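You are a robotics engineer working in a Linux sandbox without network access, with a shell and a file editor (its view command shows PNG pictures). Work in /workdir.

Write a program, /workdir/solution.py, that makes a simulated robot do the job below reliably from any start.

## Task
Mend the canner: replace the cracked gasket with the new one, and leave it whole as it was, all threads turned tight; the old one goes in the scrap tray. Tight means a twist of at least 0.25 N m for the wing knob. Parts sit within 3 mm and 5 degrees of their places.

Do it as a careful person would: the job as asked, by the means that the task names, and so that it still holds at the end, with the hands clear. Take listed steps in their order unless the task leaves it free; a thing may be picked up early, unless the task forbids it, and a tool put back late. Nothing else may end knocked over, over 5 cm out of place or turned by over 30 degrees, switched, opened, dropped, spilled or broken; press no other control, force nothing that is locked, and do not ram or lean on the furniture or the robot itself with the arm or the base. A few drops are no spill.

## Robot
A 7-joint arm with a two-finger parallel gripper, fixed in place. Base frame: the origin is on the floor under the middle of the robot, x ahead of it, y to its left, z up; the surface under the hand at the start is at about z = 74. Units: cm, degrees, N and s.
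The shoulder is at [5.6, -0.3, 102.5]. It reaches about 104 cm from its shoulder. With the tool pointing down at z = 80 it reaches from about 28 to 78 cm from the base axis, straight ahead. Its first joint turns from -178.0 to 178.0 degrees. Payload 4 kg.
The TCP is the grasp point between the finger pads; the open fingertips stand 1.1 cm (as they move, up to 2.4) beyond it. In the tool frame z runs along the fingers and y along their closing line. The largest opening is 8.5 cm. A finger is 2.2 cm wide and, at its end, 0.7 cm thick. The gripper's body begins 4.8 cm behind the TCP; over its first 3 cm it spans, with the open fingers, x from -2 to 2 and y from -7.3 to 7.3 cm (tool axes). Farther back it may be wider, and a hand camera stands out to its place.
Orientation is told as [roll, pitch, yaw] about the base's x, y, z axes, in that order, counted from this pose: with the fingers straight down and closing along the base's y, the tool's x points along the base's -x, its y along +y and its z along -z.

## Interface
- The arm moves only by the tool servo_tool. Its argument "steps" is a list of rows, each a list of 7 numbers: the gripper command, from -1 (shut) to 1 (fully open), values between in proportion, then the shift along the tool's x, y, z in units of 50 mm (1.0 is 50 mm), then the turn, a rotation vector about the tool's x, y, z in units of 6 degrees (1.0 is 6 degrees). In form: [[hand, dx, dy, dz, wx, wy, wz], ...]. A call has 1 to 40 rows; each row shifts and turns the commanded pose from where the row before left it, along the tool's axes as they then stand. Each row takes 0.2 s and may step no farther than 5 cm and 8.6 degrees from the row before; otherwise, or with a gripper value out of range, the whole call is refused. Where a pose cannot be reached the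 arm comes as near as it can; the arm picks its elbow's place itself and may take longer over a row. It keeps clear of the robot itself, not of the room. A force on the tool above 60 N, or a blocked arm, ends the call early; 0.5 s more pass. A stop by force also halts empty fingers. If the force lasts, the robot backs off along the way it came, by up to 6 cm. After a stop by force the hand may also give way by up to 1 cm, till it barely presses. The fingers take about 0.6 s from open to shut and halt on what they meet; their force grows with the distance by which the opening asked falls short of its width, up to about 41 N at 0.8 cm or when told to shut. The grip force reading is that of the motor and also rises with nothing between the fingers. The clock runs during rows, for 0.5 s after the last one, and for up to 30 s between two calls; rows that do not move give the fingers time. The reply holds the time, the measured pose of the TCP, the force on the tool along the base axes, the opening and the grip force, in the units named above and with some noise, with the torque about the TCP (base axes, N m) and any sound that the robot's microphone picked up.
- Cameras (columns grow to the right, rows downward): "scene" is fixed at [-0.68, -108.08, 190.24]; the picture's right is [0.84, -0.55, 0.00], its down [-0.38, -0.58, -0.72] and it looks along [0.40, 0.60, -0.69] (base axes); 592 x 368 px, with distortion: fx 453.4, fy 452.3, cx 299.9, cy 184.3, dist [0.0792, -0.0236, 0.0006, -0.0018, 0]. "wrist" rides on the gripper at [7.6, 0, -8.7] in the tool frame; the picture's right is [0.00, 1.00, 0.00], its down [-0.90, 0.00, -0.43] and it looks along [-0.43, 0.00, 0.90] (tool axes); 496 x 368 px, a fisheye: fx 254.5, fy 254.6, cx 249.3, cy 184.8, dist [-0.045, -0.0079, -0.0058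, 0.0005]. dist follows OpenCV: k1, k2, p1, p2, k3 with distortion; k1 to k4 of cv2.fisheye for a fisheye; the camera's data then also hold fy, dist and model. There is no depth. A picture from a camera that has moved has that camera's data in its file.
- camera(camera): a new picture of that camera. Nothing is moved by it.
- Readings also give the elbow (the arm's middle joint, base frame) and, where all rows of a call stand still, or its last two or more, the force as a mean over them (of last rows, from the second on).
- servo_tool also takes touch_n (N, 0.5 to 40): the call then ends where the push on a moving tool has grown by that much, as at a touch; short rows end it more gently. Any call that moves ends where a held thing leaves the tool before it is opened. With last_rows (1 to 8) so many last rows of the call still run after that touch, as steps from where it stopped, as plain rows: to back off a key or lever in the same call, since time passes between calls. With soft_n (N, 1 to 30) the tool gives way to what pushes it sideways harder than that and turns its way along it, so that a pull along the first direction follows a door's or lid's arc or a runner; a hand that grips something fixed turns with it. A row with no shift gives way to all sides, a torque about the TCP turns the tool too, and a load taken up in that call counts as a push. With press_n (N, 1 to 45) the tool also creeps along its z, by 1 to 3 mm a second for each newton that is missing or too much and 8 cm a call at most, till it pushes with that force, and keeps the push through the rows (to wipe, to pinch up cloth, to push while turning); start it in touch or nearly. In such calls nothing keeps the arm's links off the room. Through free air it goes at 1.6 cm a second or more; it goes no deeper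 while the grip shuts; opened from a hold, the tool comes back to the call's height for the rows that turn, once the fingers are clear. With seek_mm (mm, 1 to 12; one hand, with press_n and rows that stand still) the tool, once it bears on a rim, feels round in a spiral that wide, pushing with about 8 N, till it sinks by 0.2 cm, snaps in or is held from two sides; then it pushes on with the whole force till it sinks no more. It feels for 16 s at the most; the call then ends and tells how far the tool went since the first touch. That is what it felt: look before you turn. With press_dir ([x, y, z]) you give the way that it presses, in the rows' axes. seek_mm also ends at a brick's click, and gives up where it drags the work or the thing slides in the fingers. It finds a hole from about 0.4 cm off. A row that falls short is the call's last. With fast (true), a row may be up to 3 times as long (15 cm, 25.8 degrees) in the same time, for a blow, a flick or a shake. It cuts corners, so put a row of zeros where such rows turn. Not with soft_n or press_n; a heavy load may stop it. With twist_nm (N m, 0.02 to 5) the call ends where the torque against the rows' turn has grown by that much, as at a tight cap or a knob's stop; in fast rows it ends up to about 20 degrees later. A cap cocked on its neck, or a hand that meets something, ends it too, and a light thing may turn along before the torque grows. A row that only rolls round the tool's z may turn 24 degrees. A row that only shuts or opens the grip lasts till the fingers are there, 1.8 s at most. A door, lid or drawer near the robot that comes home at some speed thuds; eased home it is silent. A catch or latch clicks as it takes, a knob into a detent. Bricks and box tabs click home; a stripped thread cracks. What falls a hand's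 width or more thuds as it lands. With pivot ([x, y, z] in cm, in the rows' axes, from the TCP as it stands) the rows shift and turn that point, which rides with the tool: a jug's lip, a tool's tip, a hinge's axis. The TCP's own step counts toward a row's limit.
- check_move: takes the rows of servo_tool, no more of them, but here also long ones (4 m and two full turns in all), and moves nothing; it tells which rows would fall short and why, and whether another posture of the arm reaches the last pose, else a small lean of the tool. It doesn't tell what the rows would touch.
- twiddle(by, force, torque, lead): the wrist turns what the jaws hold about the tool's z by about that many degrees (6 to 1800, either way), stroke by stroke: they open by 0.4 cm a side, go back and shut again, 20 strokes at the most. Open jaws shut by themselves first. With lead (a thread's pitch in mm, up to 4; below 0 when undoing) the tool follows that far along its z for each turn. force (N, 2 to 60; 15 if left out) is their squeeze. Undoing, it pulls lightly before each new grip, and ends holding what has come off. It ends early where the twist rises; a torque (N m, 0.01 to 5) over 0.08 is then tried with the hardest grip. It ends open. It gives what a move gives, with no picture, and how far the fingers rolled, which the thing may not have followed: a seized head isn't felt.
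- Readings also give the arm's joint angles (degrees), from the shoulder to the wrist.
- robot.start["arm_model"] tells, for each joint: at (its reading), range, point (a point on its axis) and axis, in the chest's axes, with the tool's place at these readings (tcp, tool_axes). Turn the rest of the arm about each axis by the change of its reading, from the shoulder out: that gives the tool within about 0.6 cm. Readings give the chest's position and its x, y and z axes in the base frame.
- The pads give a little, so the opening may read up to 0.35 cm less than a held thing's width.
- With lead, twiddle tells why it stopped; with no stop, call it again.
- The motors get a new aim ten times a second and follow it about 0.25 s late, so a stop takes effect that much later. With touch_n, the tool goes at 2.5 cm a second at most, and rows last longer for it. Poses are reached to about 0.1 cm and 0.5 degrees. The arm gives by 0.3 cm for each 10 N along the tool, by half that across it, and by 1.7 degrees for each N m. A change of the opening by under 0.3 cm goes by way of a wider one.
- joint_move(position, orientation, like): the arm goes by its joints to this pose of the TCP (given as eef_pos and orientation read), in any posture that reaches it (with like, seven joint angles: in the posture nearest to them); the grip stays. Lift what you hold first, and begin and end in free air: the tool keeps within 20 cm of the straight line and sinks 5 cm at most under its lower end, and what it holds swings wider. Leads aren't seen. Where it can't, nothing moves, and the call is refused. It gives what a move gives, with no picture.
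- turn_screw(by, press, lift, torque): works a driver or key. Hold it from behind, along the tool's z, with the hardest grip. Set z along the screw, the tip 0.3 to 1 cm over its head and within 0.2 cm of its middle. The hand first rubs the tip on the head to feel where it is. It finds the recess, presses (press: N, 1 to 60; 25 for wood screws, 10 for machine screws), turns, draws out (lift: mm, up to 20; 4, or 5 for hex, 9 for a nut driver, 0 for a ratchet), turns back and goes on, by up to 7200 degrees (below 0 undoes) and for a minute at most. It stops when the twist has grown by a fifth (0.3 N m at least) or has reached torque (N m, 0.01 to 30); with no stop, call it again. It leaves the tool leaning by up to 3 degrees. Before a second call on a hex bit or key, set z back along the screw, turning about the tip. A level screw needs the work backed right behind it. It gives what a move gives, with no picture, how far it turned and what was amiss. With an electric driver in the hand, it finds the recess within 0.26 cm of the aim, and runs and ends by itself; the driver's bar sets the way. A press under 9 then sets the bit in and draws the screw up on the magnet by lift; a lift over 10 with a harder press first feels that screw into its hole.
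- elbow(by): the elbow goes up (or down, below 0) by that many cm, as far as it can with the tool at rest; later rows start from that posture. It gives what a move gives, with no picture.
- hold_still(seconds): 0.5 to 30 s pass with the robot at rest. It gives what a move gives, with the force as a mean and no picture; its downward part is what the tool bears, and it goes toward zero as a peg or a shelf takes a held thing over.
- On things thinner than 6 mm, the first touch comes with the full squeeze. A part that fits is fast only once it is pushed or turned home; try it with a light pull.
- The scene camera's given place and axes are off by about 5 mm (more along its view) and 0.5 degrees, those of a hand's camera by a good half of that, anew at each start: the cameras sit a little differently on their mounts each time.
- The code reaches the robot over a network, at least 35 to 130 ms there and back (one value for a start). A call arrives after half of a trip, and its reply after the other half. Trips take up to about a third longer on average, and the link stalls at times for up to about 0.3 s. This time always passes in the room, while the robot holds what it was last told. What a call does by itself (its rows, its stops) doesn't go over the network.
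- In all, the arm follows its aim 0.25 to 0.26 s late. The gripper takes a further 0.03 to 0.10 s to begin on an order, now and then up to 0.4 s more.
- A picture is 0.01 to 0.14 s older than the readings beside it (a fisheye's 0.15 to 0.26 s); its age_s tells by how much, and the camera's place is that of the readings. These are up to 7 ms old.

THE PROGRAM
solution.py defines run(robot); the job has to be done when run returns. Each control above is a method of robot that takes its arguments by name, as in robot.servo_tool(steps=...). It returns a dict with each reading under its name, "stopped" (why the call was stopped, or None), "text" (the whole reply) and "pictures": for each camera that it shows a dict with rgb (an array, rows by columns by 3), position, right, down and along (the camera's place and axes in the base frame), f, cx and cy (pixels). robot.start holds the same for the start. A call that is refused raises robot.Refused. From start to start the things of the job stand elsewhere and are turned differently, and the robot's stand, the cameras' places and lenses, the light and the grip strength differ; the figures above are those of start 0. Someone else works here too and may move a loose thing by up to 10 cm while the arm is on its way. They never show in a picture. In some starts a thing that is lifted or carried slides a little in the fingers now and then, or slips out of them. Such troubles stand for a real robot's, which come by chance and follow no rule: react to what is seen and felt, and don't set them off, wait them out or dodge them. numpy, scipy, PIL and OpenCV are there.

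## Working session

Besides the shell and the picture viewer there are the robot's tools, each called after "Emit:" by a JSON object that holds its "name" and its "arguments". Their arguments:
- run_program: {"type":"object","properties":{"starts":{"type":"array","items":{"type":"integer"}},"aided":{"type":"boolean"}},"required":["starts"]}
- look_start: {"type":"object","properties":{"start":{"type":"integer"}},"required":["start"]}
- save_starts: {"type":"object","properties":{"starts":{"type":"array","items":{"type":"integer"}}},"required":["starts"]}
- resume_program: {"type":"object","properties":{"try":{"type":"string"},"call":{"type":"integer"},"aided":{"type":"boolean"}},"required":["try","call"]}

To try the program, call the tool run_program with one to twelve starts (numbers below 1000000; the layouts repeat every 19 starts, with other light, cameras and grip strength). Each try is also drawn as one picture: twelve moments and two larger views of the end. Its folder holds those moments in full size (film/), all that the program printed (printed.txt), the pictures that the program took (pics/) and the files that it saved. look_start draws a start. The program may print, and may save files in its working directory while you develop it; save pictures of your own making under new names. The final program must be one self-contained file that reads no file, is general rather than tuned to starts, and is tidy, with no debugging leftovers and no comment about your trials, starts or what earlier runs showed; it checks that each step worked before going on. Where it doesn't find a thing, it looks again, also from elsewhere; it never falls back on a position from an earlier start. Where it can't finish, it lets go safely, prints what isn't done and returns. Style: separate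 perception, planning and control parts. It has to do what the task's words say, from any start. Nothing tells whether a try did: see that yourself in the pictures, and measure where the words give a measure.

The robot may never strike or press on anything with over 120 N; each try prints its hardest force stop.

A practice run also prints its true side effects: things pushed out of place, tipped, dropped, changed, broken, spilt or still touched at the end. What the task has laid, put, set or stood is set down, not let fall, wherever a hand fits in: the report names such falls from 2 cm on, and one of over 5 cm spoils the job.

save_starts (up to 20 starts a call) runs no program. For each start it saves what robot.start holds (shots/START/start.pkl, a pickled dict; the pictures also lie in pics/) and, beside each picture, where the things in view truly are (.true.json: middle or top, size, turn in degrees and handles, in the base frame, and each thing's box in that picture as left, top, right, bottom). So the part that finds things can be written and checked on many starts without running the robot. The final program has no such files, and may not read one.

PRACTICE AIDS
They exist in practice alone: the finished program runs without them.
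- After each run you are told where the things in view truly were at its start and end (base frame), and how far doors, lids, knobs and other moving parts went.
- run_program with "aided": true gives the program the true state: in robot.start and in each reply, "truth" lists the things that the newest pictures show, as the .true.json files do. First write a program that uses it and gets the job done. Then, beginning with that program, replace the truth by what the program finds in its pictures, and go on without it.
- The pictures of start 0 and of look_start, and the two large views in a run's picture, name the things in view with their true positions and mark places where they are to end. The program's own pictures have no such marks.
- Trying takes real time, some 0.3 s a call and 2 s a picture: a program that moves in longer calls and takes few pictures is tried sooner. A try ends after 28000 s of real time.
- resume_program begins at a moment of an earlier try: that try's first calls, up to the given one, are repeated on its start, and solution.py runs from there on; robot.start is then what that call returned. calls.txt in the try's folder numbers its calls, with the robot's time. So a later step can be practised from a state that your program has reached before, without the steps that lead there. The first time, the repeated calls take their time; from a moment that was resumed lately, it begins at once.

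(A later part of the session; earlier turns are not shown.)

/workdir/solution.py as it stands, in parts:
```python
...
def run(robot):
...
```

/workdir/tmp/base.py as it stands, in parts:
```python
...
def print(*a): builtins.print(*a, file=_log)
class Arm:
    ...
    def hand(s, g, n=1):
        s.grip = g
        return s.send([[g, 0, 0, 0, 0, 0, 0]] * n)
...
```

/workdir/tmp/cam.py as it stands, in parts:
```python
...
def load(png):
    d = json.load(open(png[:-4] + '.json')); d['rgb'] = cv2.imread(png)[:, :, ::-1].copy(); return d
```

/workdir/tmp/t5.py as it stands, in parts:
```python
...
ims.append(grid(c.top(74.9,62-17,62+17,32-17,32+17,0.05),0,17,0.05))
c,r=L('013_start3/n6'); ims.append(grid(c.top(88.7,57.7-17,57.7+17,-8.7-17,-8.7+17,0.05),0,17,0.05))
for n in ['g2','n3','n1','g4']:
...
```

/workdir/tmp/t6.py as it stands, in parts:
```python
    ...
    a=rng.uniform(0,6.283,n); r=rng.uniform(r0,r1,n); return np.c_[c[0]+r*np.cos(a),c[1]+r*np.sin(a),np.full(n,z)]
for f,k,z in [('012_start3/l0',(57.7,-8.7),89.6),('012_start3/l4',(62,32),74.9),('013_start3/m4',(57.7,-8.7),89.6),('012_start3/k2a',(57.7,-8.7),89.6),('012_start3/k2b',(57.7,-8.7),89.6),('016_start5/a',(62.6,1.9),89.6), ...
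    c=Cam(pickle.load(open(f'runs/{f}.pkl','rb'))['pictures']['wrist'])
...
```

```bash
mkdir -p /workdir/src; cd /workdir; cat > src/a_common.py <<'E'
"""Replaces the cracked gasket of a pressure canner.

The canner is drawn within reach by its handle, the three wing knobs are run off,
the lid is set aside and the gaskets are exchanged. Then it is all put together
again, tightened by feel, and the canner is slid back to where it stood.

Lengths are in cm and angles in degrees. A pose is [x, y, z, yaw, lean_x, lean_y]
in the base frame: a turn about z, followed by a lean given as a rotation vector.
"""
import itertools
from collections import namedtuple

import cv2
import numpy as np
from scipy.spatial.transform import Rotation

# =============================================================================
# Dimensions and geometry
# =============================================================================

TABLE = 74.0

RIM_HEIGHT = 13.5           # the pot's rim above the table
POT_RADIUS = 11.6
POT_LUG_DROP = 0.8          # the pot's lugs below its rim
STUD_CIRCLE = 13.4
STUD_ANGLES = (90, 210, 330)  # counted from the lid's handle
STUD_HEIGHT = 3.1           # above the rim
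CANNER_RADIUS = 15.0        # over the lugs

RING_INNER, RING_OUTER, RING_HEIGHT = 10.3, 11.3, 1.2
RING_RADIUS = (RING_INNER + RING_OUTER) / 2

FLANGE_RADIUS, FLANGE_HEIGHT = 11.9, 0.9
HANDLE_HEIGHT, HANDLE_WIDTH = 8.5, 2.2

HUB_RADIUS, HUB_HEIGHT = 1.2, 1.2
WING_REACH, KNOB_HEIGHT = 2.5, 2.8
PITCH = 0.15

TRAY_HALF, TRAY_FLOOR, TRAY_HEIGHT = 13.5, 0.4, 2.2

RIM = TABLE + RIM_HEIGHT
LID_SEAT = RIM + RING_HEIGHT
KNOB_SEAT = LID_SEAT + FLANGE_HEIGHT

UP = np.array([0.0, 0.0, 1.0])
TOOL_DOWN = np.diag([-1.0, 1.0, -1.0])


class Trouble(Exception):
    """A step of the job can't be brought to its end."""


def wrap(angle, period=360):
    return (angle + period / 2) % period - period / 2


def heading(angle):
    """Level unit vectors at the given angles."""
    a = np.radians(angle)
    return np.stack([np.cos(a), np.sin(a), np.zeros_like(a)], -1)


def bearing(vector):
    return np.degrees(np.arctan2(vector[..., 1], vector[..., 0]))


def gap(a, b):
    """Level distance between points or poses."""
    return np.linalg.norm(np.asarray(a)[..., :2] - np.asarray(b)[..., :2], axis=-1)


def pose_at(place, z, yaw=0.0):
    return np.array([place[0], place[1], z, yaw, 0.0, 0.0])


def raised(pose, dz):
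    return pose + np.array([0, 0, dz, 0, 0, 0])


def rotation(vector):
    return cv2.Rodrigues(np.radians(np.asarray(vector, float)))[0]


def axes_of(pose):
    return rotation([pose[4], pose[5], 0]) @ rotation([0, 0, pose[3]])


def pose_of(position, axes, yaw_near):
    yaw = np.degrees(np.arctan2(axes[1, 0] - axes[0, 1], axes[0, 0] + axes[1, 1]))
    lean = Rotation.from_matrix(axes @ rotation([0, 0, -yaw])).as_rotvec(degrees=True)
    return np.array([*position, yaw_near + wrap(yaw - yaw_near), lean[0], lean[1]])


def placed(pose, points):
    """Points of a thing's own frame, in the base frame."""
    return np.asarray(points, float) @ axes_of(pose).T + pose[:3]


def carried(thing, hand_before, hand_after):
    """The pose of a thing that has moved along with the hand."""
    turn = axes_of(hand_after) @ axes_of(hand_before).T
    position = hand_after[:3] + turn @ (thing[:3] - hand_before[:3])
    return pose_of(position, turn @ axes_of(thing), thing[3] + hand_after[3] - hand_before[3])


def studs_of(canner):
    return [canner[:3] + STUD_CIRCLE * heading(canner[3] + a) for a in STUD_ANGLES]


def box(xs, ys, zs):
    return np.array(list(itertools.product(xs, ys, zs)), float)


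def circle(radius, z, count):
    return radius * heading(np.arange(count) * 360 / count) + z * UP


def fingertip_depth(opening):
    """How far the fingertips stand beyond the TCP."""
    return 2.37 - 1.27 * (opening / 8.5) ** 2

E
cat > src/b_view.py <<'E'

# =============================================================================
# Perception: pictures
# =============================================================================

def ramp(value, low, high):
    return np.clip((value - low) / (high - low), 0, 1).astype(np.float32)


def finger_shapes(opening):
    """Convex pieces, in the tool frame, that enclose the gripper."""
    half, tip = opening / 2, fingertip_depth(opening)
    shapes = [box((-3, 3), (-4, 4), (-9, -5.5))]
    for side in (-1, 1):
        pad = box((-1.3, 1.3), (half - 0.1, half + 1.0), (tip + 0.2, tip - 4))
        joint = box((-1.6, 1.6), (half - 0.1, half + 2.9), (tip - 3.9, tip - 5.5))
        root = box((-2.1, 2.1), (0.6, half / 2 + 5.8), (-6.5,))
        shapes += [np.vstack(parts) * [1, side, 1] for parts in ((pad, joint[joint[:, 1] < half]), (joint, root))]
    return shapes


class Optics:
    """What is learnt about the hand camera in the course of a run."""

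    def __init__(self):
        self.mount = np.zeros(6)                # shift and turn from the nominal place
        self.gains = np.ones(3, np.float32)     # white balance

    def balance(self, views):
        """Sets the white balance so that the table top, the commonest colour, has a standard hue."""
        spots = box(np.arange(30, 60), np.arange(-30, 30), (TABLE,))
        colours = np.vstack([v.sample(v.raw, spots)[v.shows(spots)] for v in views]) + 6
        hue = np.log(colours[:, [0, 2]] / colours[:, [1]])
        typical = np.median(hue, axis=0)
        typical = np.median(hue[np.abs(hue - typical).max(axis=1) < 0.12], axis=0)
        red, blue = np.exp(np.array([-0.15, 0.10]) - typical)
        self.gains = np.array([red, 1, blue], np.float32)


class View:
    """One picture of the hand camera, with the means to relate it to the base frame."""

    def __init__(self, picture, optics, hand, opening):
        self.optics, self.hand, self.opening = optics, hand, opening
        self.raw = np.asarray(picture["rgb"], np.float32)
        self.nominal_place = np.array(picture["position"], float)
        axes = np.array([picture["right"], picture["down"], picture["along"]], float)
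        self.nominal_axes = Rotation.from_matrix(axes).as_matrix()
        self.focal = np.array([picture["f"], picture.get("fy", picture["f"])])
        self.centre = np.array([picture["cx"], picture["cy"]])
        self.distortion = np.array(picture["dist"], float)[:4]
        self.clear = self._clear_pixels()
        self._maps = {}

    @property
    def place(self):
        return self.nominal_place + self.optics.mount[:3] @ self.nominal_axes

    def project(self, points, mount=None):
        mount = self.optics.mount if mount is None else mount
        q = ((points - self.nominal_place) @ self.nominal_axes.T - mount[:3]) @ rotation(mount[3:])
        off_axis = np.hypot(q[..., 0], q[..., 1]) + 1e-9
        angle = np.minimum(np.arctan2(off_axis, q[..., 2]), 1.4)
        bent = angle * np.polyval([*self.distortion[::-1], 1], angle ** 2)
        return q[..., :2] * (bent / off_axis)[..., None] * self.focal + self.centre

    def silhouette(self, shapes, corner=(0, 0), size=None):
        """Mask of convex shapes, given in the base frame, within a window of the picture."""
        mask = np.zeros(size or self.raw.shape[:2], np.uint8)
        for shape in shapes:
            pixels = np.round((self.project(shape) - corner) * 16).astype(np.int32)
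            cv2.fillConvexPoly(mask, cv2.convexHull(pixels), 1, shift=4)
        return mask

    def _clear_pixels(self):
        """The pixels that show the room rather than the gripper or the lens's dark corners."""
        rows, columns = np.indices(self.raw.shape[:2])
        lit = np.hypot(columns - self.centre[0], rows - self.centre[1]) < 0.97 * self.focal[0]
        lit[:2] = lit[-2:] = lit[:, :2] = lit[:, -2:] = False
        fingers = self.silhouette([placed(self.hand, s @ TOOL_DOWN) for s in finger_shapes(self.opening)])
        return (lit & (cv2.dilate(fingers, np.ones((7, 7), np.uint8)) == 0)).astype(np.float32)

    @staticmethod
    def read(image, pixels):
        grid = pixels.astype(np.float32).reshape(-1, pixels.shape[-2], 2)
        values = cv2.remap(image, grid, None, cv2.INTER_LINEAR)
        return values.reshape(pixels.shape[:-1] + image.shape[2:])

    def sample(self, image, points):
        return self.read(image, self.project(points))

    def shows(self, points):
        return self.sample(self.clear, points) > 0.99

    def map(self, name):
        """The balanced colours, or how well each pixel fits a class of colour (0 to 1)."""
        if not self._maps:
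            rgb = self.raw * self.optics.gains
            soft = cv2.GaussianBlur(rgb, (0, 0), 0.8)
            r, g, b = np.log(soft + 6).transpose(2, 0, 1)
            light = soft.mean(axis=2)
            usual = np.clip(np.median(light[self.clear > 0]), 70, 130)
            dark = ramp(light / usual, 0.62, 0.38)
            red = ramp(r - g, 0.12, 0.45) * ramp(g - b, 0.42, 0.27)
            yellow = ramp(g - b, 0.35, 0.65) * ramp(r - g, 0.36, 0.26)
            blue = ramp(b - r, 0.06, 0.16) * ramp(light / usual, 0.2, 0.3)
            grey = (1 - blue) * ramp(r - b, 0.45, 0.25)
            self._maps = dict(rgb=rgb, dark=dark, red=red, yellow=yellow, blue=blue, grey=grey,
                              metal=grey * (1 - dark), knob=np.maximum(grey, ramp(light / usual, 0.42, 0.3)))
        return self._maps[name]


def grid_of(x_range, y_range, cell):
    """The points of a level raster, indexed [x, y]."""
    return np.stack(np.meshgrid(np.arange(*x_range, cell), np.arange(*y_range, cell), 0.0, indexing="ij"), -1)[:, :, 0]


def top_view(views, name, grid, z):
    """A colour class as it lies in a level plane, from -1 to 1, and 0 where no view shows it."""
    points = grid + z * UP
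    seen = np.array([v.sample(v.clear, points) for v in views])
    values = np.array([v.sample(v.map(name), points) for v in views])
    return ((2 * values - 1) * seen).sum(axis=0) / np.maximum(seen.sum(axis=0), 1)

E
cat > tmp/dev.py <<'E'
import sys, glob, pickle, json, os, time
import numpy as np
np.set_printoptions(precision=2, suppress=True, linewidth=200)
G = {}
for f in sorted(glob.glob('/workdir/src/[a-e]_*.py')): exec(compile(open(f).read(), f, 'exec'), G)
globals().update({k: v for k, v in G.items() if not k.startswith('__')})
def hand_of(s):
    R = Rotation.from_euler('xyz', s['orientation'], degrees=True).as_matrix()
    return pose_of(s['eef_pos'], R, 180)
def V(path, optics):
    r = pickle.load(open(f'/workdir/runs/{path}.pkl', 'rb'))
    pic = r['pictures']['wrist']
    if 'state' in r: h, w = hand_of(r['state']), r['state']['opening']
    else: h, w = hand_from_pic(pic), 8.5
    v = View(pic, optics, h, w); v.truth = r.get('truth', []); return v
def hand_from_pic(pic):
    A = np.array([pic['right'], pic['down'], pic['along']]); T = np.array([[0, 1, 0], [-0.9032, 0, -0.4293], [-0.4293, 0, 0.9032]])
    R = Rotation.from_matrix(A.T @ T).as_matrix()
    return pose_of(np.array(pic['position']) - R @ [7.6, 0, -8.7], R @ TOOL_DOWN, 180)
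def tr(v, name):
    return [np.array([*t['centre'], t['yaw']]) for t in v.truth if t['name'] == name]
def save(ims, cols, path='/workdir/tmp/a.png', sc=1):
    ims = [np.clip(i if i.ndim == 3 else np.dstack([i * 255] * 3), 0, 255).astype(np.uint8) for i in ims]
    h = max(i.shape[0] for i in ims); w = max(i.shape[1] for i in ims)
    ims = [cv2.copyMakeBorder(i, 0, h - i.shape[0], 0, w - i.shape[1], 0) for i in ims]
    while len(ims) % cols: ims.append(ims[0] * 0)
    im = np.vstack([np.hstack(ims[i:i + cols]) for i in range(0, len(ims), cols)])
    if sc != 1: im = cv2.resize(im, None, fx=sc, fy=sc, interpolation=cv2.INTER_AREA if sc < 1 else cv2.INTER_CUBIC)
    cv2.imwrite(path, im[:, :, ::-1])
def classes(v):
    im = np.dstack([v.map('red') * 255 + v.map('yellow') * 230 + v.map('metal') * 170, v.map('yellow') * 230 + v.map('metal') * 170 + v.map('dark') * 60, v.map('blue') * 220 + v.map('metal') * 170])
    return im * (0.4 + 0.6 * v.clear[..., None])
def outlined(v):
    im = v.map('rgb').copy(); e = cv2.morphologyEx(v.clear, cv2.MORPH_GRADIENT, np.ones((2, 2))) > 0; im[e] = (0, 255, 0); return im
E
cat > tmp/t7.py <<'E'
from dev import *
o = Optics(); o.balance([V('008_start22/s1', o), V('008_start22/s2', o)]); print(o.gains)
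o2 = Optics(); o2.balance([V('008_start27/s1', o2), V('008_start27/s2', o2)]); print(o2.gains)
ims=[]
for v in [V(p, o) for p in ['012_start3/l0','012_start3/k2b','013_start3/n3','014_start3/t0b']]+[V('008_start27/s2',o2),V('016_start5/b',o2)]:
    ims += [outlined(v), classes(v)]
save(ims, 4, sc=0.9)
E
cd tmp; python3 t7.py
```

```text
[0.98 1.   1.05]
[0.96 1.   1.1 ]
```

View /workdir/tmp/a.png

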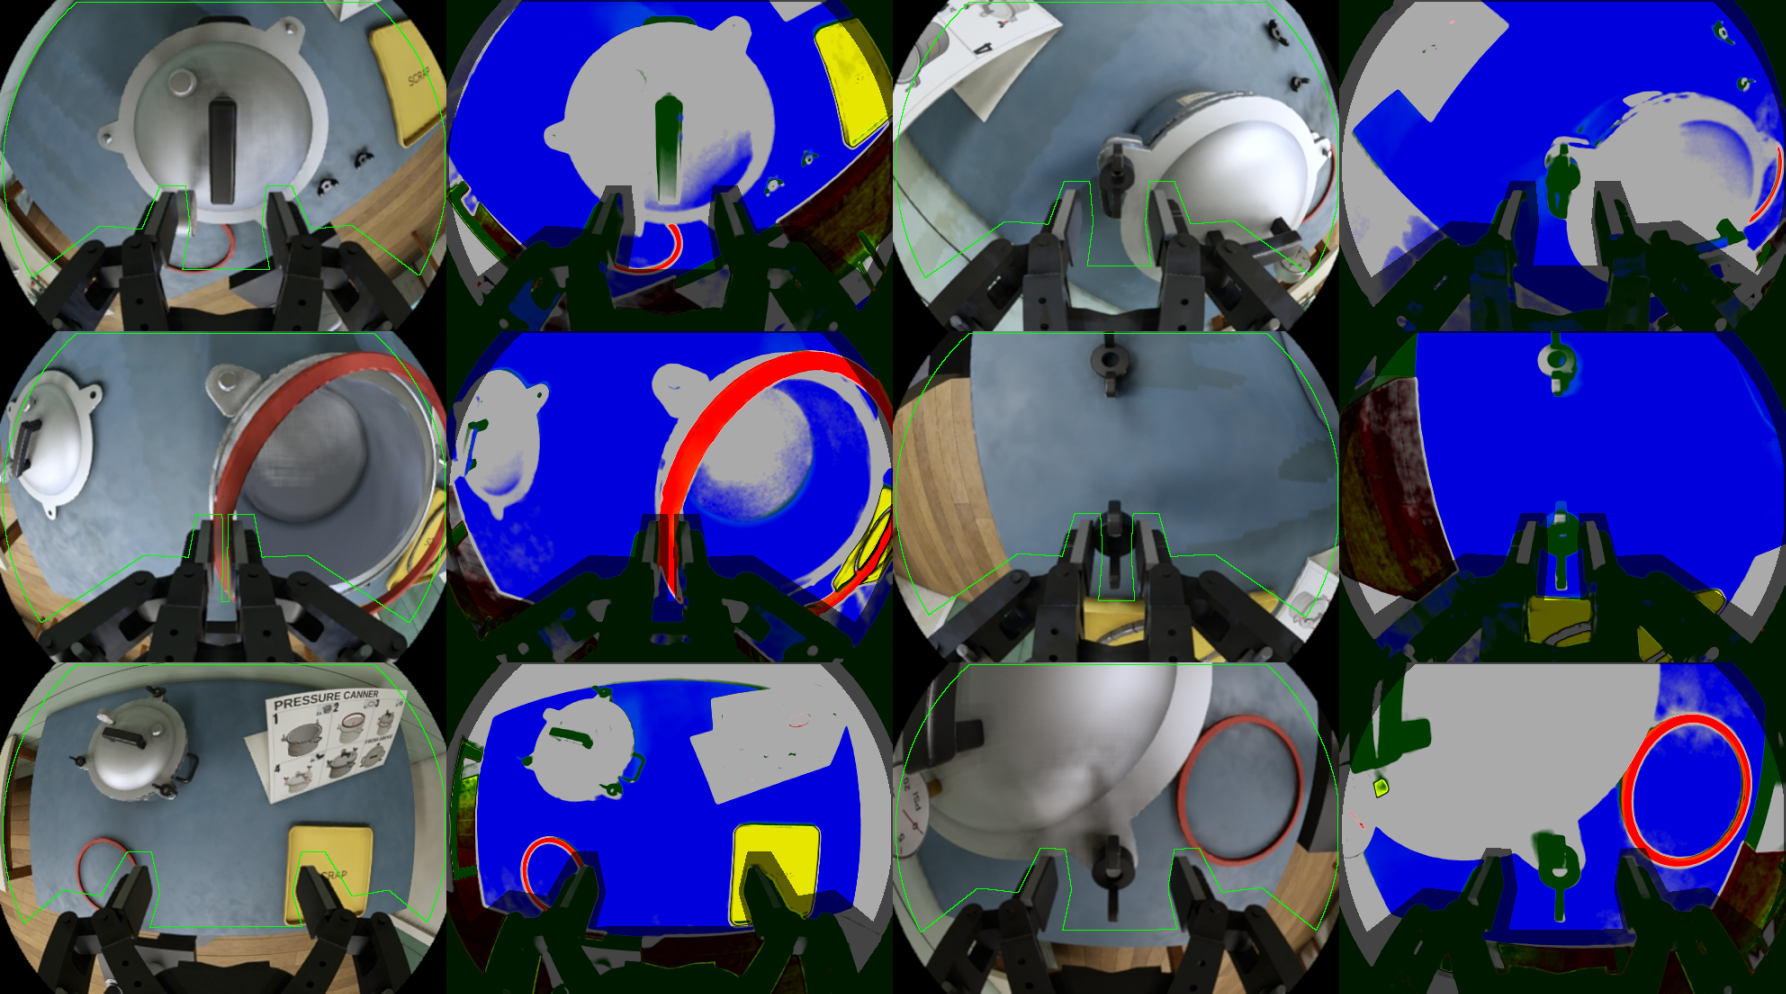

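```bash
cd /workdir; cat > src/c_fit.py <<'E'

# =============================================================================
# Perception: finding things by their pattern and fitting their outlines
# =============================================================================

# Points of a thing, all at one height, where a colour class is expected (or isn't, if weight < 0).
Patch = namedtuple("Patch", "name points weight")
# Points of a thing's upper edge, their outward normals, and the height of the wall below them.
Outline = namedtuple("Outline", "points normals wall")
Fit = namedtuple("Fit", "pose support spread")


def search(views, pattern, z, centre, reach, yaws=(0,), cell=0.4):
    """The best place for a pattern within reach of a centre, and its score (at most 1)."""
    half = int(max(gap(p.points, (0, 0)).max() for p in pattern) / cell) + 2
    span = reach + half * cell
    grid = grid_of((centre[0] - span, centre[0] + span), (centre[1] - span, centre[1] + span), cell)
    layers = [top_view(views, p.name, grid, z + p.points[0, 2]) for p in pattern]
    places = grid[half:-half, half:-half]
    best = (-1.0, None)
    for yaw in yaws:
        score = 0
        for patch, layer in zip(pattern, layers):
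            cells = np.round(placed(pose_at((0, 0), 0, yaw), patch.points)[:, :2] / cell).astype(int) + half
            kernel = np.zeros((2 * half + 1, 2 * half + 1), np.float32)
            np.add.at(kernel, tuple(cells.T), patch.weight / len(cells))
            score = score + cv2.matchTemplate(layer, kernel, cv2.TM_CCORR)
        score = np.where(gap(places, centre) <= reach, score / sum(abs(p.weight) for p in pattern), -1)
        peak = np.unravel_index(score.argmax(), score.shape)
        if score[peak] > best[0]:
            best = (score[peak], pose_at(places[peak], z, yaw))
    return best[1], best[0]


def steps_along(profiles, width=3):
    """Means just before and just after each sample of the profiles."""
    total = np.cumsum(profiles, axis=1)
    means = (total[:, width:] - total[:, :-width]) / width
    return means[:, :-width], means[:, width:]


def metal_edge(view, pixels):
    """Strength of a step from bare metal to anything else."""
    inner, outer = steps_along(view.read(view.map("rgb"), pixels))
    light = inner.mean(axis=-1)
    change = outer - inner
    step = np.hypot(change.mean(axis=-1), 1.5 * (change[..., 2] - change[..., 0]))
    neutral = ramp(np.abs(np.log((inner[..., 2] + 6) / (inner[..., 0] + 6))), 0.24, 0.14)
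    before, after = steps_along(view.read(view.map("metal"), pixels), 3)
    return step / (light + 40) * neutral * ramp(light, 35, 60) * (0.25 + ramp(before - after, 0, 0.3))


def class_edge(name):
    """Strength of a step out of a colour class."""
    def strength(view, pixels):
        inner, outer = steps_along(view.read(cv2.GaussianBlur(view.map(name), (0, 0), 1.0), pixels))
        return inner - outer
    return strength


def match_edges(view, outline, pose, reach, edge):
    """Looks across the outline for edges. Returns model points, found pixels and directions."""
    world = placed(pose, outline.points)
    normals = outline.normals @ axes_of(pose).T
    sight = view.place - world
    wall_shows = (sight * normals).sum(axis=1) > 0.03 * sight[:, 2]
    points = outline.points - np.outer(wall_shows, UP) * (outline.wall or 0)
    world = placed(pose, points)
    pixels = view.project(world)
    along = view.project(world + 0.05 * np.cross(normals, UP)) - pixels
    across = np.stack([along[:, 1], -along[:, 0]], -1) / np.linalg.norm(along, axis=1)[:, None]
    scale = ((view.project(world + 0.05 * normals) - pixels) * across).sum(axis=1) / 0.05
    across *= np.sign(scale)[:, None]
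    limit = np.clip(np.abs(scale) * reach, 1.5, 20)
    offsets = np.arange(-np.ceil(limit.max()) - 2, np.ceil(limit.max()) + 2.1, 0.5)
    lines = pixels[:, None] + offsets[:, None] * across[:, None]
    sideways = across[:, None, ::-1] * [1, -1]
    strength = np.mean([edge(view, lines + s * sideways) for s in (-1, 0, 1)], axis=0)
    shifts = offsets[3:-2] + 0.25
    usable = (view.read(view.clear, lines)[:, 3:-2] > 0.99) & (np.abs(shifts) <= limit[:, None])
    strength = np.where(usable, strength * np.exp(-0.3 * (shifts / limit[:, None]) ** 2), 0)
    peak = np.clip(strength.argmax(axis=1), 1, len(shifts) - 2)
    left, top, right = (strength[np.arange(len(peak)), peak + k] for k in (-1, 0, 1))
    shift = shifts[peak] + np.clip(0.25 * (right - left) / np.maximum(2 * top - left - right, 1e-6), -0.5, 0.5)
    sought = view.shows(world) & (~wall_shows | (outline.wall is not None))
    found = sought & (top > 0.04) & (left > 0) & (right > 0)
    return points[found], (pixels + shift[:, None] * across)[found], across[found], sought.sum()


def fit_outline(views, outline, edge, guess, doubt, reaches=(0.9, 0.5, 0.25), mount_doubt=np.zeros(6)):
    """Fits a pose to the edges in the views. doubt is how far each figure of the guess may be off.

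    With mount_doubt the camera's mount is fitted as well, and updated.
    """
    optics = views[0].optics
    prior = np.concatenate([guess, optics.mount])
    scale = np.concatenate([doubt, mount_doubt])
    free = np.flatnonzero(scale)
    state = prior.copy()
    for reach in reaches:
        matches = [match_edges(v, outline, state[:6], reach, edge) for v in views]

        def errors(x):
            return np.concatenate([((v.project(placed(x[:6], points), x[6:]) - pixels) * across).sum(axis=1)
                                   for v, (points, pixels, across, _) in zip(views, matches)])

        for tolerance in np.array([10, 5, 3, 3, 3]) * max(reach, 0.2):
            error = errors(state)
            slopes = np.stack([(errors(state + 1e-3 * np.eye(12)[i]) - error) / 1e-3 for i in free], -1)
            weight = 1 / (1 + (error / tolerance) ** 2) ** 2
            normal = slopes.T @ (slopes * weight[:, None]) + np.diag(scale[free] ** -2.0)
            pull = slopes.T @ (weight * error) + (state - prior)[free] / scale[free] ** 2
            state[free] -= np.linalg.solve(normal, pull)
        optics.mount = state[6:].copy()
    spread = np.zeros(12)
    spread[free] = np.sqrt(np.diag(np.linalg.inv(normal)))
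    support = (np.abs(errors(state)) < 1.2).sum() / max(sum(m[3] for m in matches), 30)
    return Fit(state[:6], support, spread[:6])

E
cat > src/d_things.py <<'E'

# =============================================================================
# Perception: the things of the job
# =============================================================================

def about_studs(points):
    """The same points at each stud; x counts outward from the stud."""
    points = np.asarray(points, float) + [STUD_CIRCLE, 0, 0]
    return np.vstack([placed(pose_at((0, 0), 0, a), points) for a in STUD_ANGLES])


def between_lugs(points, margin):
    distance = np.min([np.abs(wrap(bearing(points) - a)) for a in STUD_ANGLES], axis=0)
    return points[distance > margin]


def lugged_outline(radius, z, lug_z, lug_radius=1.5, taper=15.0):
    """A disc with three tapered, round-ended lugs."""
    rim = between_lugs(circle(radius, z, 120), 13)
    normals = heading(np.linspace(taper - 90, 90 - taper, 15))
    points = lug_radius * normals
    for side, length in itertools.product((-1, 1), (0.3, 0.6, 0.9, 1.2, 1.5)):
        normal = heading(side * (90 - taper))
        points = np.vstack([points, lug_radius * normal + length * heading(side * (180 - taper))])
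        normals = np.vstack([normals, normal])
    return Outline(np.vstack([rim, about_studs(points + lug_z * UP)]),
                   np.vstack([heading(bearing(rim)), about_studs(normals) - about_studs(0 * normals)]), None)


def lugged_pattern(radius, z, lug_z):
    beside_lugs = [(0, 2.9, lug_z), (0, -2.9, lug_z), (2.3, 0, lug_z), (1.6, 1.9, lug_z), (1.6, -1.9, lug_z)]
    return [Patch("blue", circle(radius - 0.7, z, 60), -1.0),
            Patch("blue", between_lugs(circle(radius + 1.0, z, 60), 16), 1.0),
            Patch("blue", about_studs(circle(0.9, lug_z, 8)), -0.7),
            Patch("blue", about_studs(beside_lugs), 0.4)]


def ring_pattern(name):
    middle = circle(RING_RADIUS, RING_HEIGHT * 0.7, 90)
    return [Patch(name, middle, 1.0), Patch(name, middle * [1.16, 1.16, 1], -0.5), Patch(name, middle * [0.84, 0.84, 1], -0.5)]


LID_OUTLINE = lugged_outline(FLANGE_RADIUS, FLANGE_HEIGHT, FLANGE_HEIGHT)
POT_OUTLINE = lugged_outline(POT_RADIUS, 0, -POT_LUG_DROP)
RING_OUTLINE = Outline(np.vstack([circle(r, RING_HEIGHT, 120) for r in (RING_OUTER, RING_INNER)]),
                       np.vstack([circle(r, 0, 120) for r in (1, -1)]), RING_HEIGHT)

LID_PATTERN = lugged_pattern(FLANGE_RADIUS, FLANGE_HEIGHT, FLANGE_HEIGHT) + [
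    Patch("dark", box(np.linspace(-4, 4, 9), (-0.5, 0.5), (HANDLE_HEIGHT,)), 0.7),
    Patch("metal", box(np.linspace(-4, 4, 9), (-5, -7), (2.0,)), 0.4)]
POT_PATTERN = lugged_pattern(POT_RADIUS, 0, -POT_LUG_DROP)

E
cat > tmp/t8.py <<'E'
from dev import *
def draw(v, outline, pose, edge, sc=2):
    im = cv2.resize(np.clip(v.map('rgb'),0,255).astype(np.uint8), None, fx=sc, fy=sc, interpolation=cv2.INTER_CUBIC)
    pts, pix, acr, n = match_edges(v, outline, pose, 0.25, edge)
    e = ((v.project(placed(pose, pts)) - pix) * acr).sum(1)
    for p, k in zip(pix, e): cv2.circle(im, tuple(np.round(((p + 0.5) * sc - 0.5) * 16).astype(int)), 20, (0, 255, 0) if abs(k) < 0.6 else (255, 0, 0) if k > 0 else (255,255,0), -1, cv2.LINE_AA, 4)
    return im
if __name__ == '__main__':
    o = Optics(); o.balance([V('008_start22/s1', o), V('008_start22/s2', o)])
    vs = [V(f'009_start3/cal{i}', o) for i in range(3)]
    t=time.time(); p, s = search(vs, LID_PATTERN, LID_SEAT, (55, -5), 12, np.arange(0, 360, 4)); print(p, s, time.time()-t, tr(vs[0], 'cracked gasket'))
    t=time.time(); f = fit_outline(vs, LID_OUTLINE, metal_edge, p, [2, 2, 0, 5, 0, 0], (0.9, 0.7, 0.5, 0.3, 0.2), np.array([.3, .3, .3, .4, .4, .4])); print(f, o.mount, time.time()-t)
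    for v in vs: print(fit_outline([v], LID_OUTLINE, metal_edge, f.pose, [2, 2, 0, 5, 0, 0]))
    ims = [draw(v, LID_OUTLINE, f.pose, metal_edge) for v in vs]
    v = V('012_start3/l4', o); p, s = search([v], LID_PATTERN, TABLE, (60, 30), 12, np.arange(0, 360, 4)); f = fit_outline([v], LID_OUTLINE, metal_edge, p, [2, 2, 0.5, 5, 0, 0]); print(p, s, f)
    ims.append(draw(v, LID_OUTLINE, f.pose, metal_edge))
    save(ims, 2, sc=0.85)
E
cd tmp; python3 t8.py
```

```text
[ 57.8  -8.6  88.7 320.    0.    0. ] 0.6754365 0.4728720188140869 [array([ 57.5,  -8.7,  88.1, -38. ])]Traceback (most recent call last):
  File "/workdir/tmp/t8.py", line 12, in <module>
    t=time.time(); f = fit_outline(vs, LID_OUTLINE, metal_edge, p, [2, 2, 0, 5, 0, 0], (0.9, 0.7, 0.5, 0.3, 0.2), np.array([.3, .3, .3, .4, .4, .4])); print(f, o.mount, time.time()-t)
                       ~~~~~~~~~~~^^^^^^^^^^^^^^^^^^^^^^^^^^^^^^^^^^^^^^^^^^^^^^^^^^^^^^^^^^^^^^^^^^^^^^^^^^^^^^^^^^^^^^^^^^^^^^^^^^^^^^^^^^^^^^^^^^^
  File "/workdir/src/c_fit.py", line 101, in fit_outline
    matches = [match_edges(v, outline, state[:6], reach, edge) for v in views]
               ~~~~~~~~~~~^^^^^^^^^^^^^^^^^^^^^^^^^^^^^^^^^^^^
  File "/workdir/src/c_fit.py", line 81, in match_edges
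    strength = np.where(usable, strength * np.exp(-0.3 * (shifts / limit[:, None]) ** 2), 0)
                                ~~~~~~~~~^~~~~~~~~~~~~~~~~~~~~~~~~~~~~~~~~~~~~~~~~~~~~~~
ValueError: operands could not be broadcast together with shapes (168,43) (168,44) 
```

View /workdir/tmp/a.png

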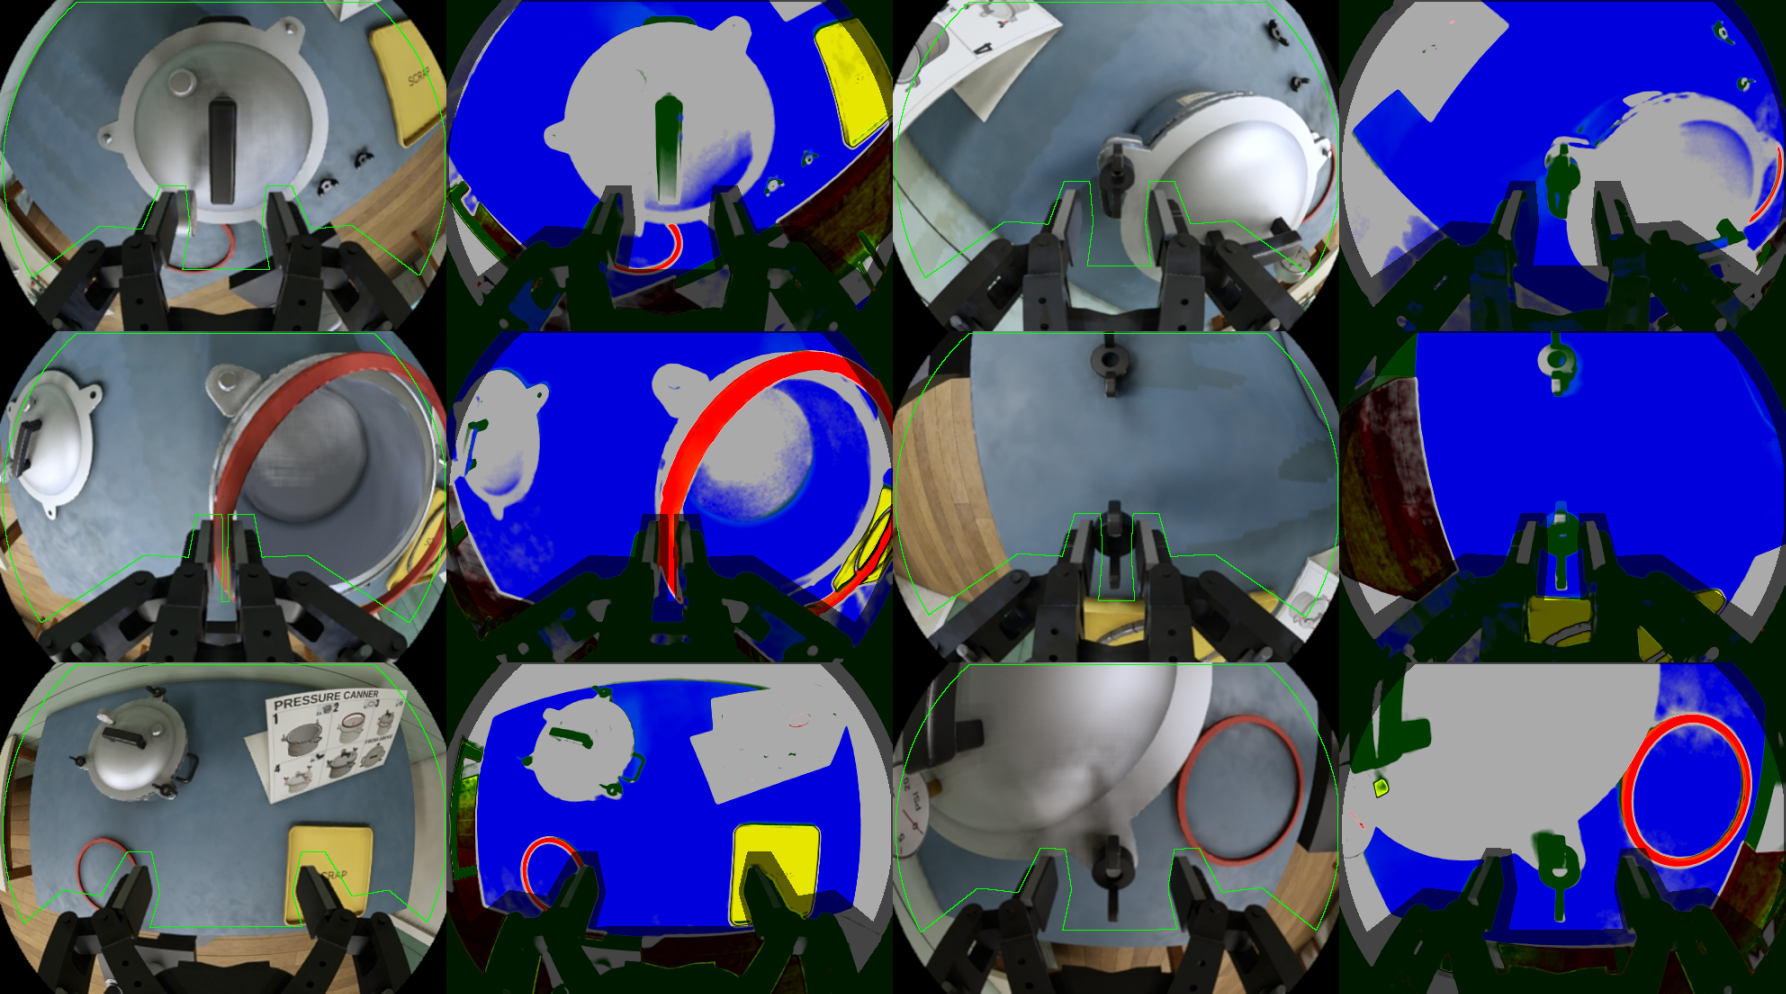

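```bash
cd /workdir; sed -i 's/offsets\[3:-2\]/offsets[3:-3]/; s/\[:, 3:-2\]/[:, 3:-3]/' src/c_fit.py; cd tmp; python3 t8.py
```

```text
[ 57.8  -8.6  88.7 320.    0.    0. ] 0.6754365 0.48206353187561035 [array([ 57.5,  -8.7,  88.1, -38. ])]
Fit(pose=array([ 57.54,  -8.72,  88.7 , 322.04,   0.  ,   0.  ]), support=np.float64(0.7660044150110376), spread=array([0.01, 0.01, 0.  , 0.4 , 0.  , 0.  ])) [ 0.12  0.17  0.15 -0.14  0.17  0.06] 0.0696258544921875
Fit(pose=array([ 57.56,  -8.73,  88.7 , 321.85,   0.  ,   0.  ]), support=np.float64(0.7972027972027972), spread=array([0.02, 0.02, 0.  , 0.12, 0.  , 0.  ]))
Fit(pose=array([ 57.53,  -8.73,  88.7 , 322.19,   0.  ,   0.  ]), support=np.float64(0.7532467532467533), spread=array([0.02, 0.02, 0.  , 0.15, 0.  , 0.  ]))
Fit(pose=array([ 57.54,  -8.71,  88.7 , 322.13,   0.  ,   0.  ]), support=np.float64(0.7532467532467533), spread=array([0.02, 0.02, 0.  , 0.15, 0.  , 0.  ]))
[ 62.4  32.   74.  320.    0.    0. ] 0.69515526 Fit(pose=array([ 62.09,  32.  ,  74.08, 321.89,   0.  ,   0.  ]), support=np.float64(0.96875), spread=array([0.02, 0.02, 0.02, 0.09, 0.  , 0.  ]))
```

View /workdir/tmp/a.png

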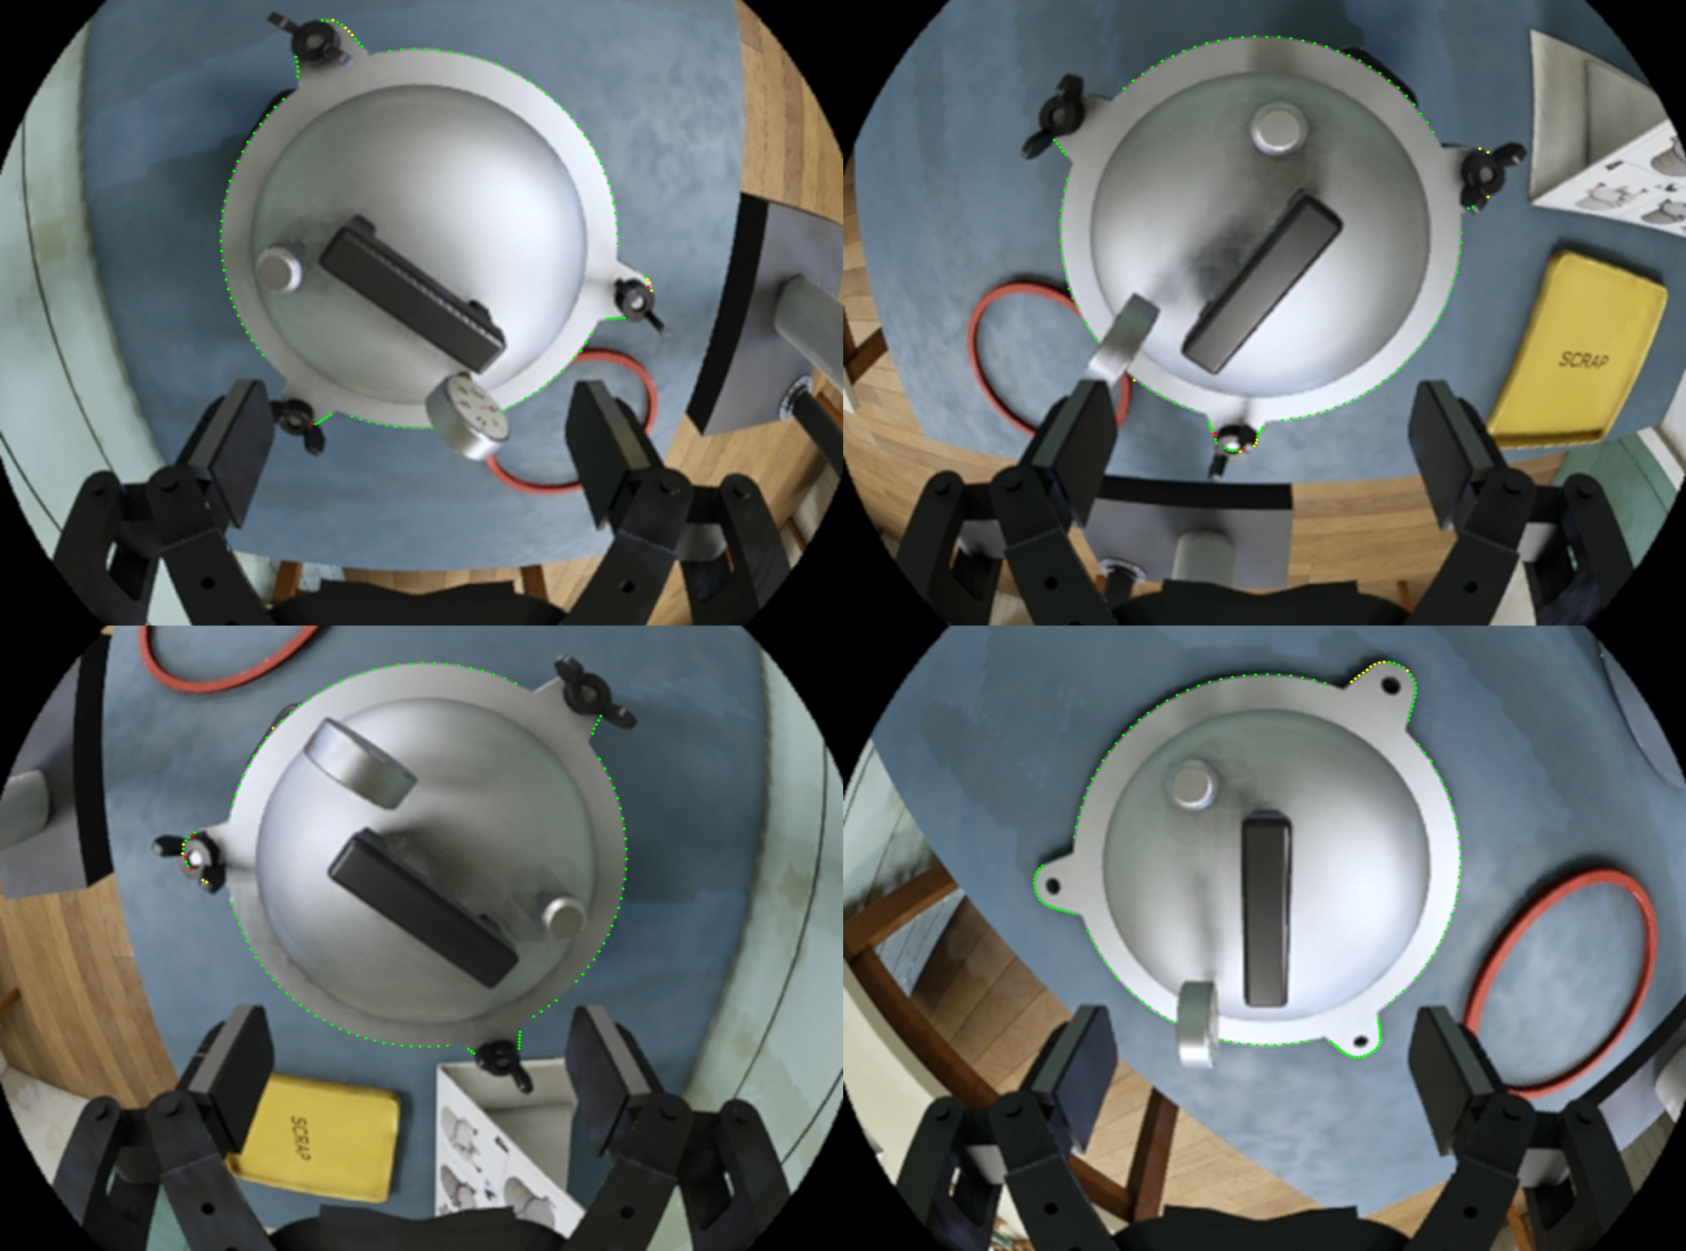

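```bash
cd /workdir/tmp; cat > t9.py <<'E'
from dev import *
from t8 import draw
from scipy.optimize import least_squares
o = Optics(); o.balance([V('008_start22/s1', o), V('008_start22/s2', o)])
o.mount = np.array([0.12, 0.17, 0.15, -0.14, 0.17, 0.06])
sets = [([f'009_start3/cal{i}' for i in range(3)], [57.54, -8.72, LID_SEAT, 322, 0, 0]),
        (['012_start3/l0', '012_start3/k2a', '012_start3/k2b'], [57.7, -8.7, LID_SEAT, 322, 0, 0]),
        (['012_start3/l1'], [57.7, -8.7, LID_SEAT, 322, 0, 0]),
        (['012_start3/l4', '013_start3/m0', '012_start3/o1', '012_start3/o0'], [62.05, 32, TABLE, 322, 0, 0]),
        (['013_start3/m1'], [61.95, 31.95, TABLE, 322, 0, 0]),
        (['013_start3/m4', '014_start3/t0c', '014_start3/t0d'], [57.7, -8.65, LID_SEAT, 322, 0, 0])]
data = []; poses = []
for names, p in sets:
    vs = [V(n, o) for n in names]
    f = fit_outline(vs, LID_OUTLINE, metal_edge, np.array(p), [1, 1, 0, 3, 0, 0]); print(f); poses.append(f.pose)
    for v in vs:
        pts, pix, acr, n = match_edges(v, LID_OUTLINE, f.pose, 0.25, metal_edge)
        idx = [np.argmin(np.linalg.norm(LID_OUTLINE.points - q, axis=1)) for q in pts]
        data.append((len(poses) - 1, v, np.array(idx, int), pix, acr))
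def res(x):
    ol = lugged_outline(x[6], FLANGE_HEIGHT, FLANGE_HEIGHT, x[7], x[8]); P = ol.points.copy()
    lug = np.arange(len(P)) >= len(P) - 75
    ang = np.repeat(STUD_ANGLES, 25); P[lug] += x[9] * heading(ang.astype(float))
    out = []
    for k, v, idx, pix, acr in data:
        p = poses[k].copy(); p[[0, 1, 3]] += x[10 + 3 * k:13 + 3 * k]
        out.append(((v.project(placed(p, P[idx]), x[:6]) - pix) * acr).sum(1))
    return np.concatenate(out + [x[5:6] * 2])
x0 = np.r_[o.mount, 11.9, 1.5, 15, 0, np.zeros(3 * len(poses))]
r = least_squares(res, x0, loss='cauchy', f_scale=0.5); print(np.round(r.x[:10],3), np.median(abs(r.fun))); print(r.x[10:].reshape(-1, 3))
o.mount = r.x[:6]
ims = []
for n in ['012_start3/o0', '012_start3/o1', '013_start3/n6', '013_start3/g2']:
    v = V(n, o); p, s = search([v], POT_PATTERN, RIM, (55, -5), 12, np.arange(262, 382, 4))
    f = fit_outline([v], POT_OUTLINE, metal_edge, p, [1, 1, 0, 3, 0, 0]); print(n, p, s, f); ims.append(draw(v, POT_OUTLINE, f.pose, metal_edge))
save(ims, 2, sc=0.85)
E
python3 t9.py
```

```text
Fit(pose=array([ 57.54,  -8.72,  88.7 , 322.05,   0.  ,   0.  ]), support=np.float64(0.7695749440715883), spread=array([0.01, 0.01, 0.  , 0.08, 0.  , 0.  ]))
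Fit(pose=array([ 57.81,  -8.71,  88.7 , 321.66,   0.  ,   0.  ]), support=np.float64(0.827433628318584), spread=array([0.01, 0.02, 0.  , 0.09, 0.  , 0.  ]))
Fit(pose=array([ 57.83,  -8.72,  88.7 , 321.25,   0.  ,   0.  ]), support=np.float64(0.8387096774193549), spread=array([0.02, 0.02, 0.  , 0.13, 0.  , 0.  ]))
Fit(pose=array([ 62.12,  31.99,  74.  , 322.1 ,   0.  ,   0.  ]), support=np.float64(0.9044943820224719), spread=array([0.01, 0.01, 0.  , 0.09, 0.  , 0.  ]))
Fit(pose=array([ 62.01,  31.82,  74.  , 321.71,   0.  ,   0.  ]), support=np.float64(0.8241758241758241), spread=array([0.02, 0.02, 0.  , 0.13, 0.  , 0.  ]))
Fit(pose=array([ 57.87,  -8.72,  88.7 , 321.93,   0.  ,   0.  ]), support=np.float64(0.8473684210526315), spread=array([0.02, 0.01, 0.  , 0.11, 0.  , 0.  ]))
[ 0.12  0.18  0.34 -0.06  0.2  -0.12 11.81  1.5  15.15 -0.03] 0.14392524737140883
[[-0.   -0.    0.18]
 [-0.01 -0.01  0.13]
 [-0.04  0.04  0.38]
 [-0.01  0.01  0.03]
 [-0.04  0.03  0.47]
 [-0.01  0.01  0.12]]
012_start3/o0 [ 57.8  -8.6  87.5 322.    0.    0. ] 0.88519114 Fit(pose=array([ 57.86,  -8.95,  87.5 , 322.79,   0.  ,   0.  ]), support=np.float64(0.5935483870967742), spread=array([0.03, 0.02, 0.  , 0.19, 0.  , 0.  ]))
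012_start3/o1 [ 57.4  -8.6  87.5 322.    0.    0. ] 0.8728055 Fit(pose=array([ 57.59,  -8.69,  87.5 , 321.58,   0.  ,   0.  ]), support=np.float64(0.36129032258064514), spread=array([0.02, 0.03, 0.  , 0.14, 0.  , 0.  ]))
013_start3/n6 [ 57.4  -8.6  87.5 322.    0.    0. ] 0.9277844 Fit(pose=array([ 57.41,  -8.65,  87.5 , 321.86,   0.  ,   0.  ]), support=np.float64(0.26282051282051283), spread=array([0.04, 0.03, 0.  , 0.11, 0.  , 0.  ]))
013_start3/g2 [ 57.4  -9.   87.5 322.    0.    0. ] 0.5860656 Fit(pose=array([ 57.71,  -8.71,  87.5 , 321.79,   0.  ,   0.  ]), support=np.float64(0.5625), spread=array([0.03, 0.03, 0.  , 0.18, 0.  , 0.  ]))
```

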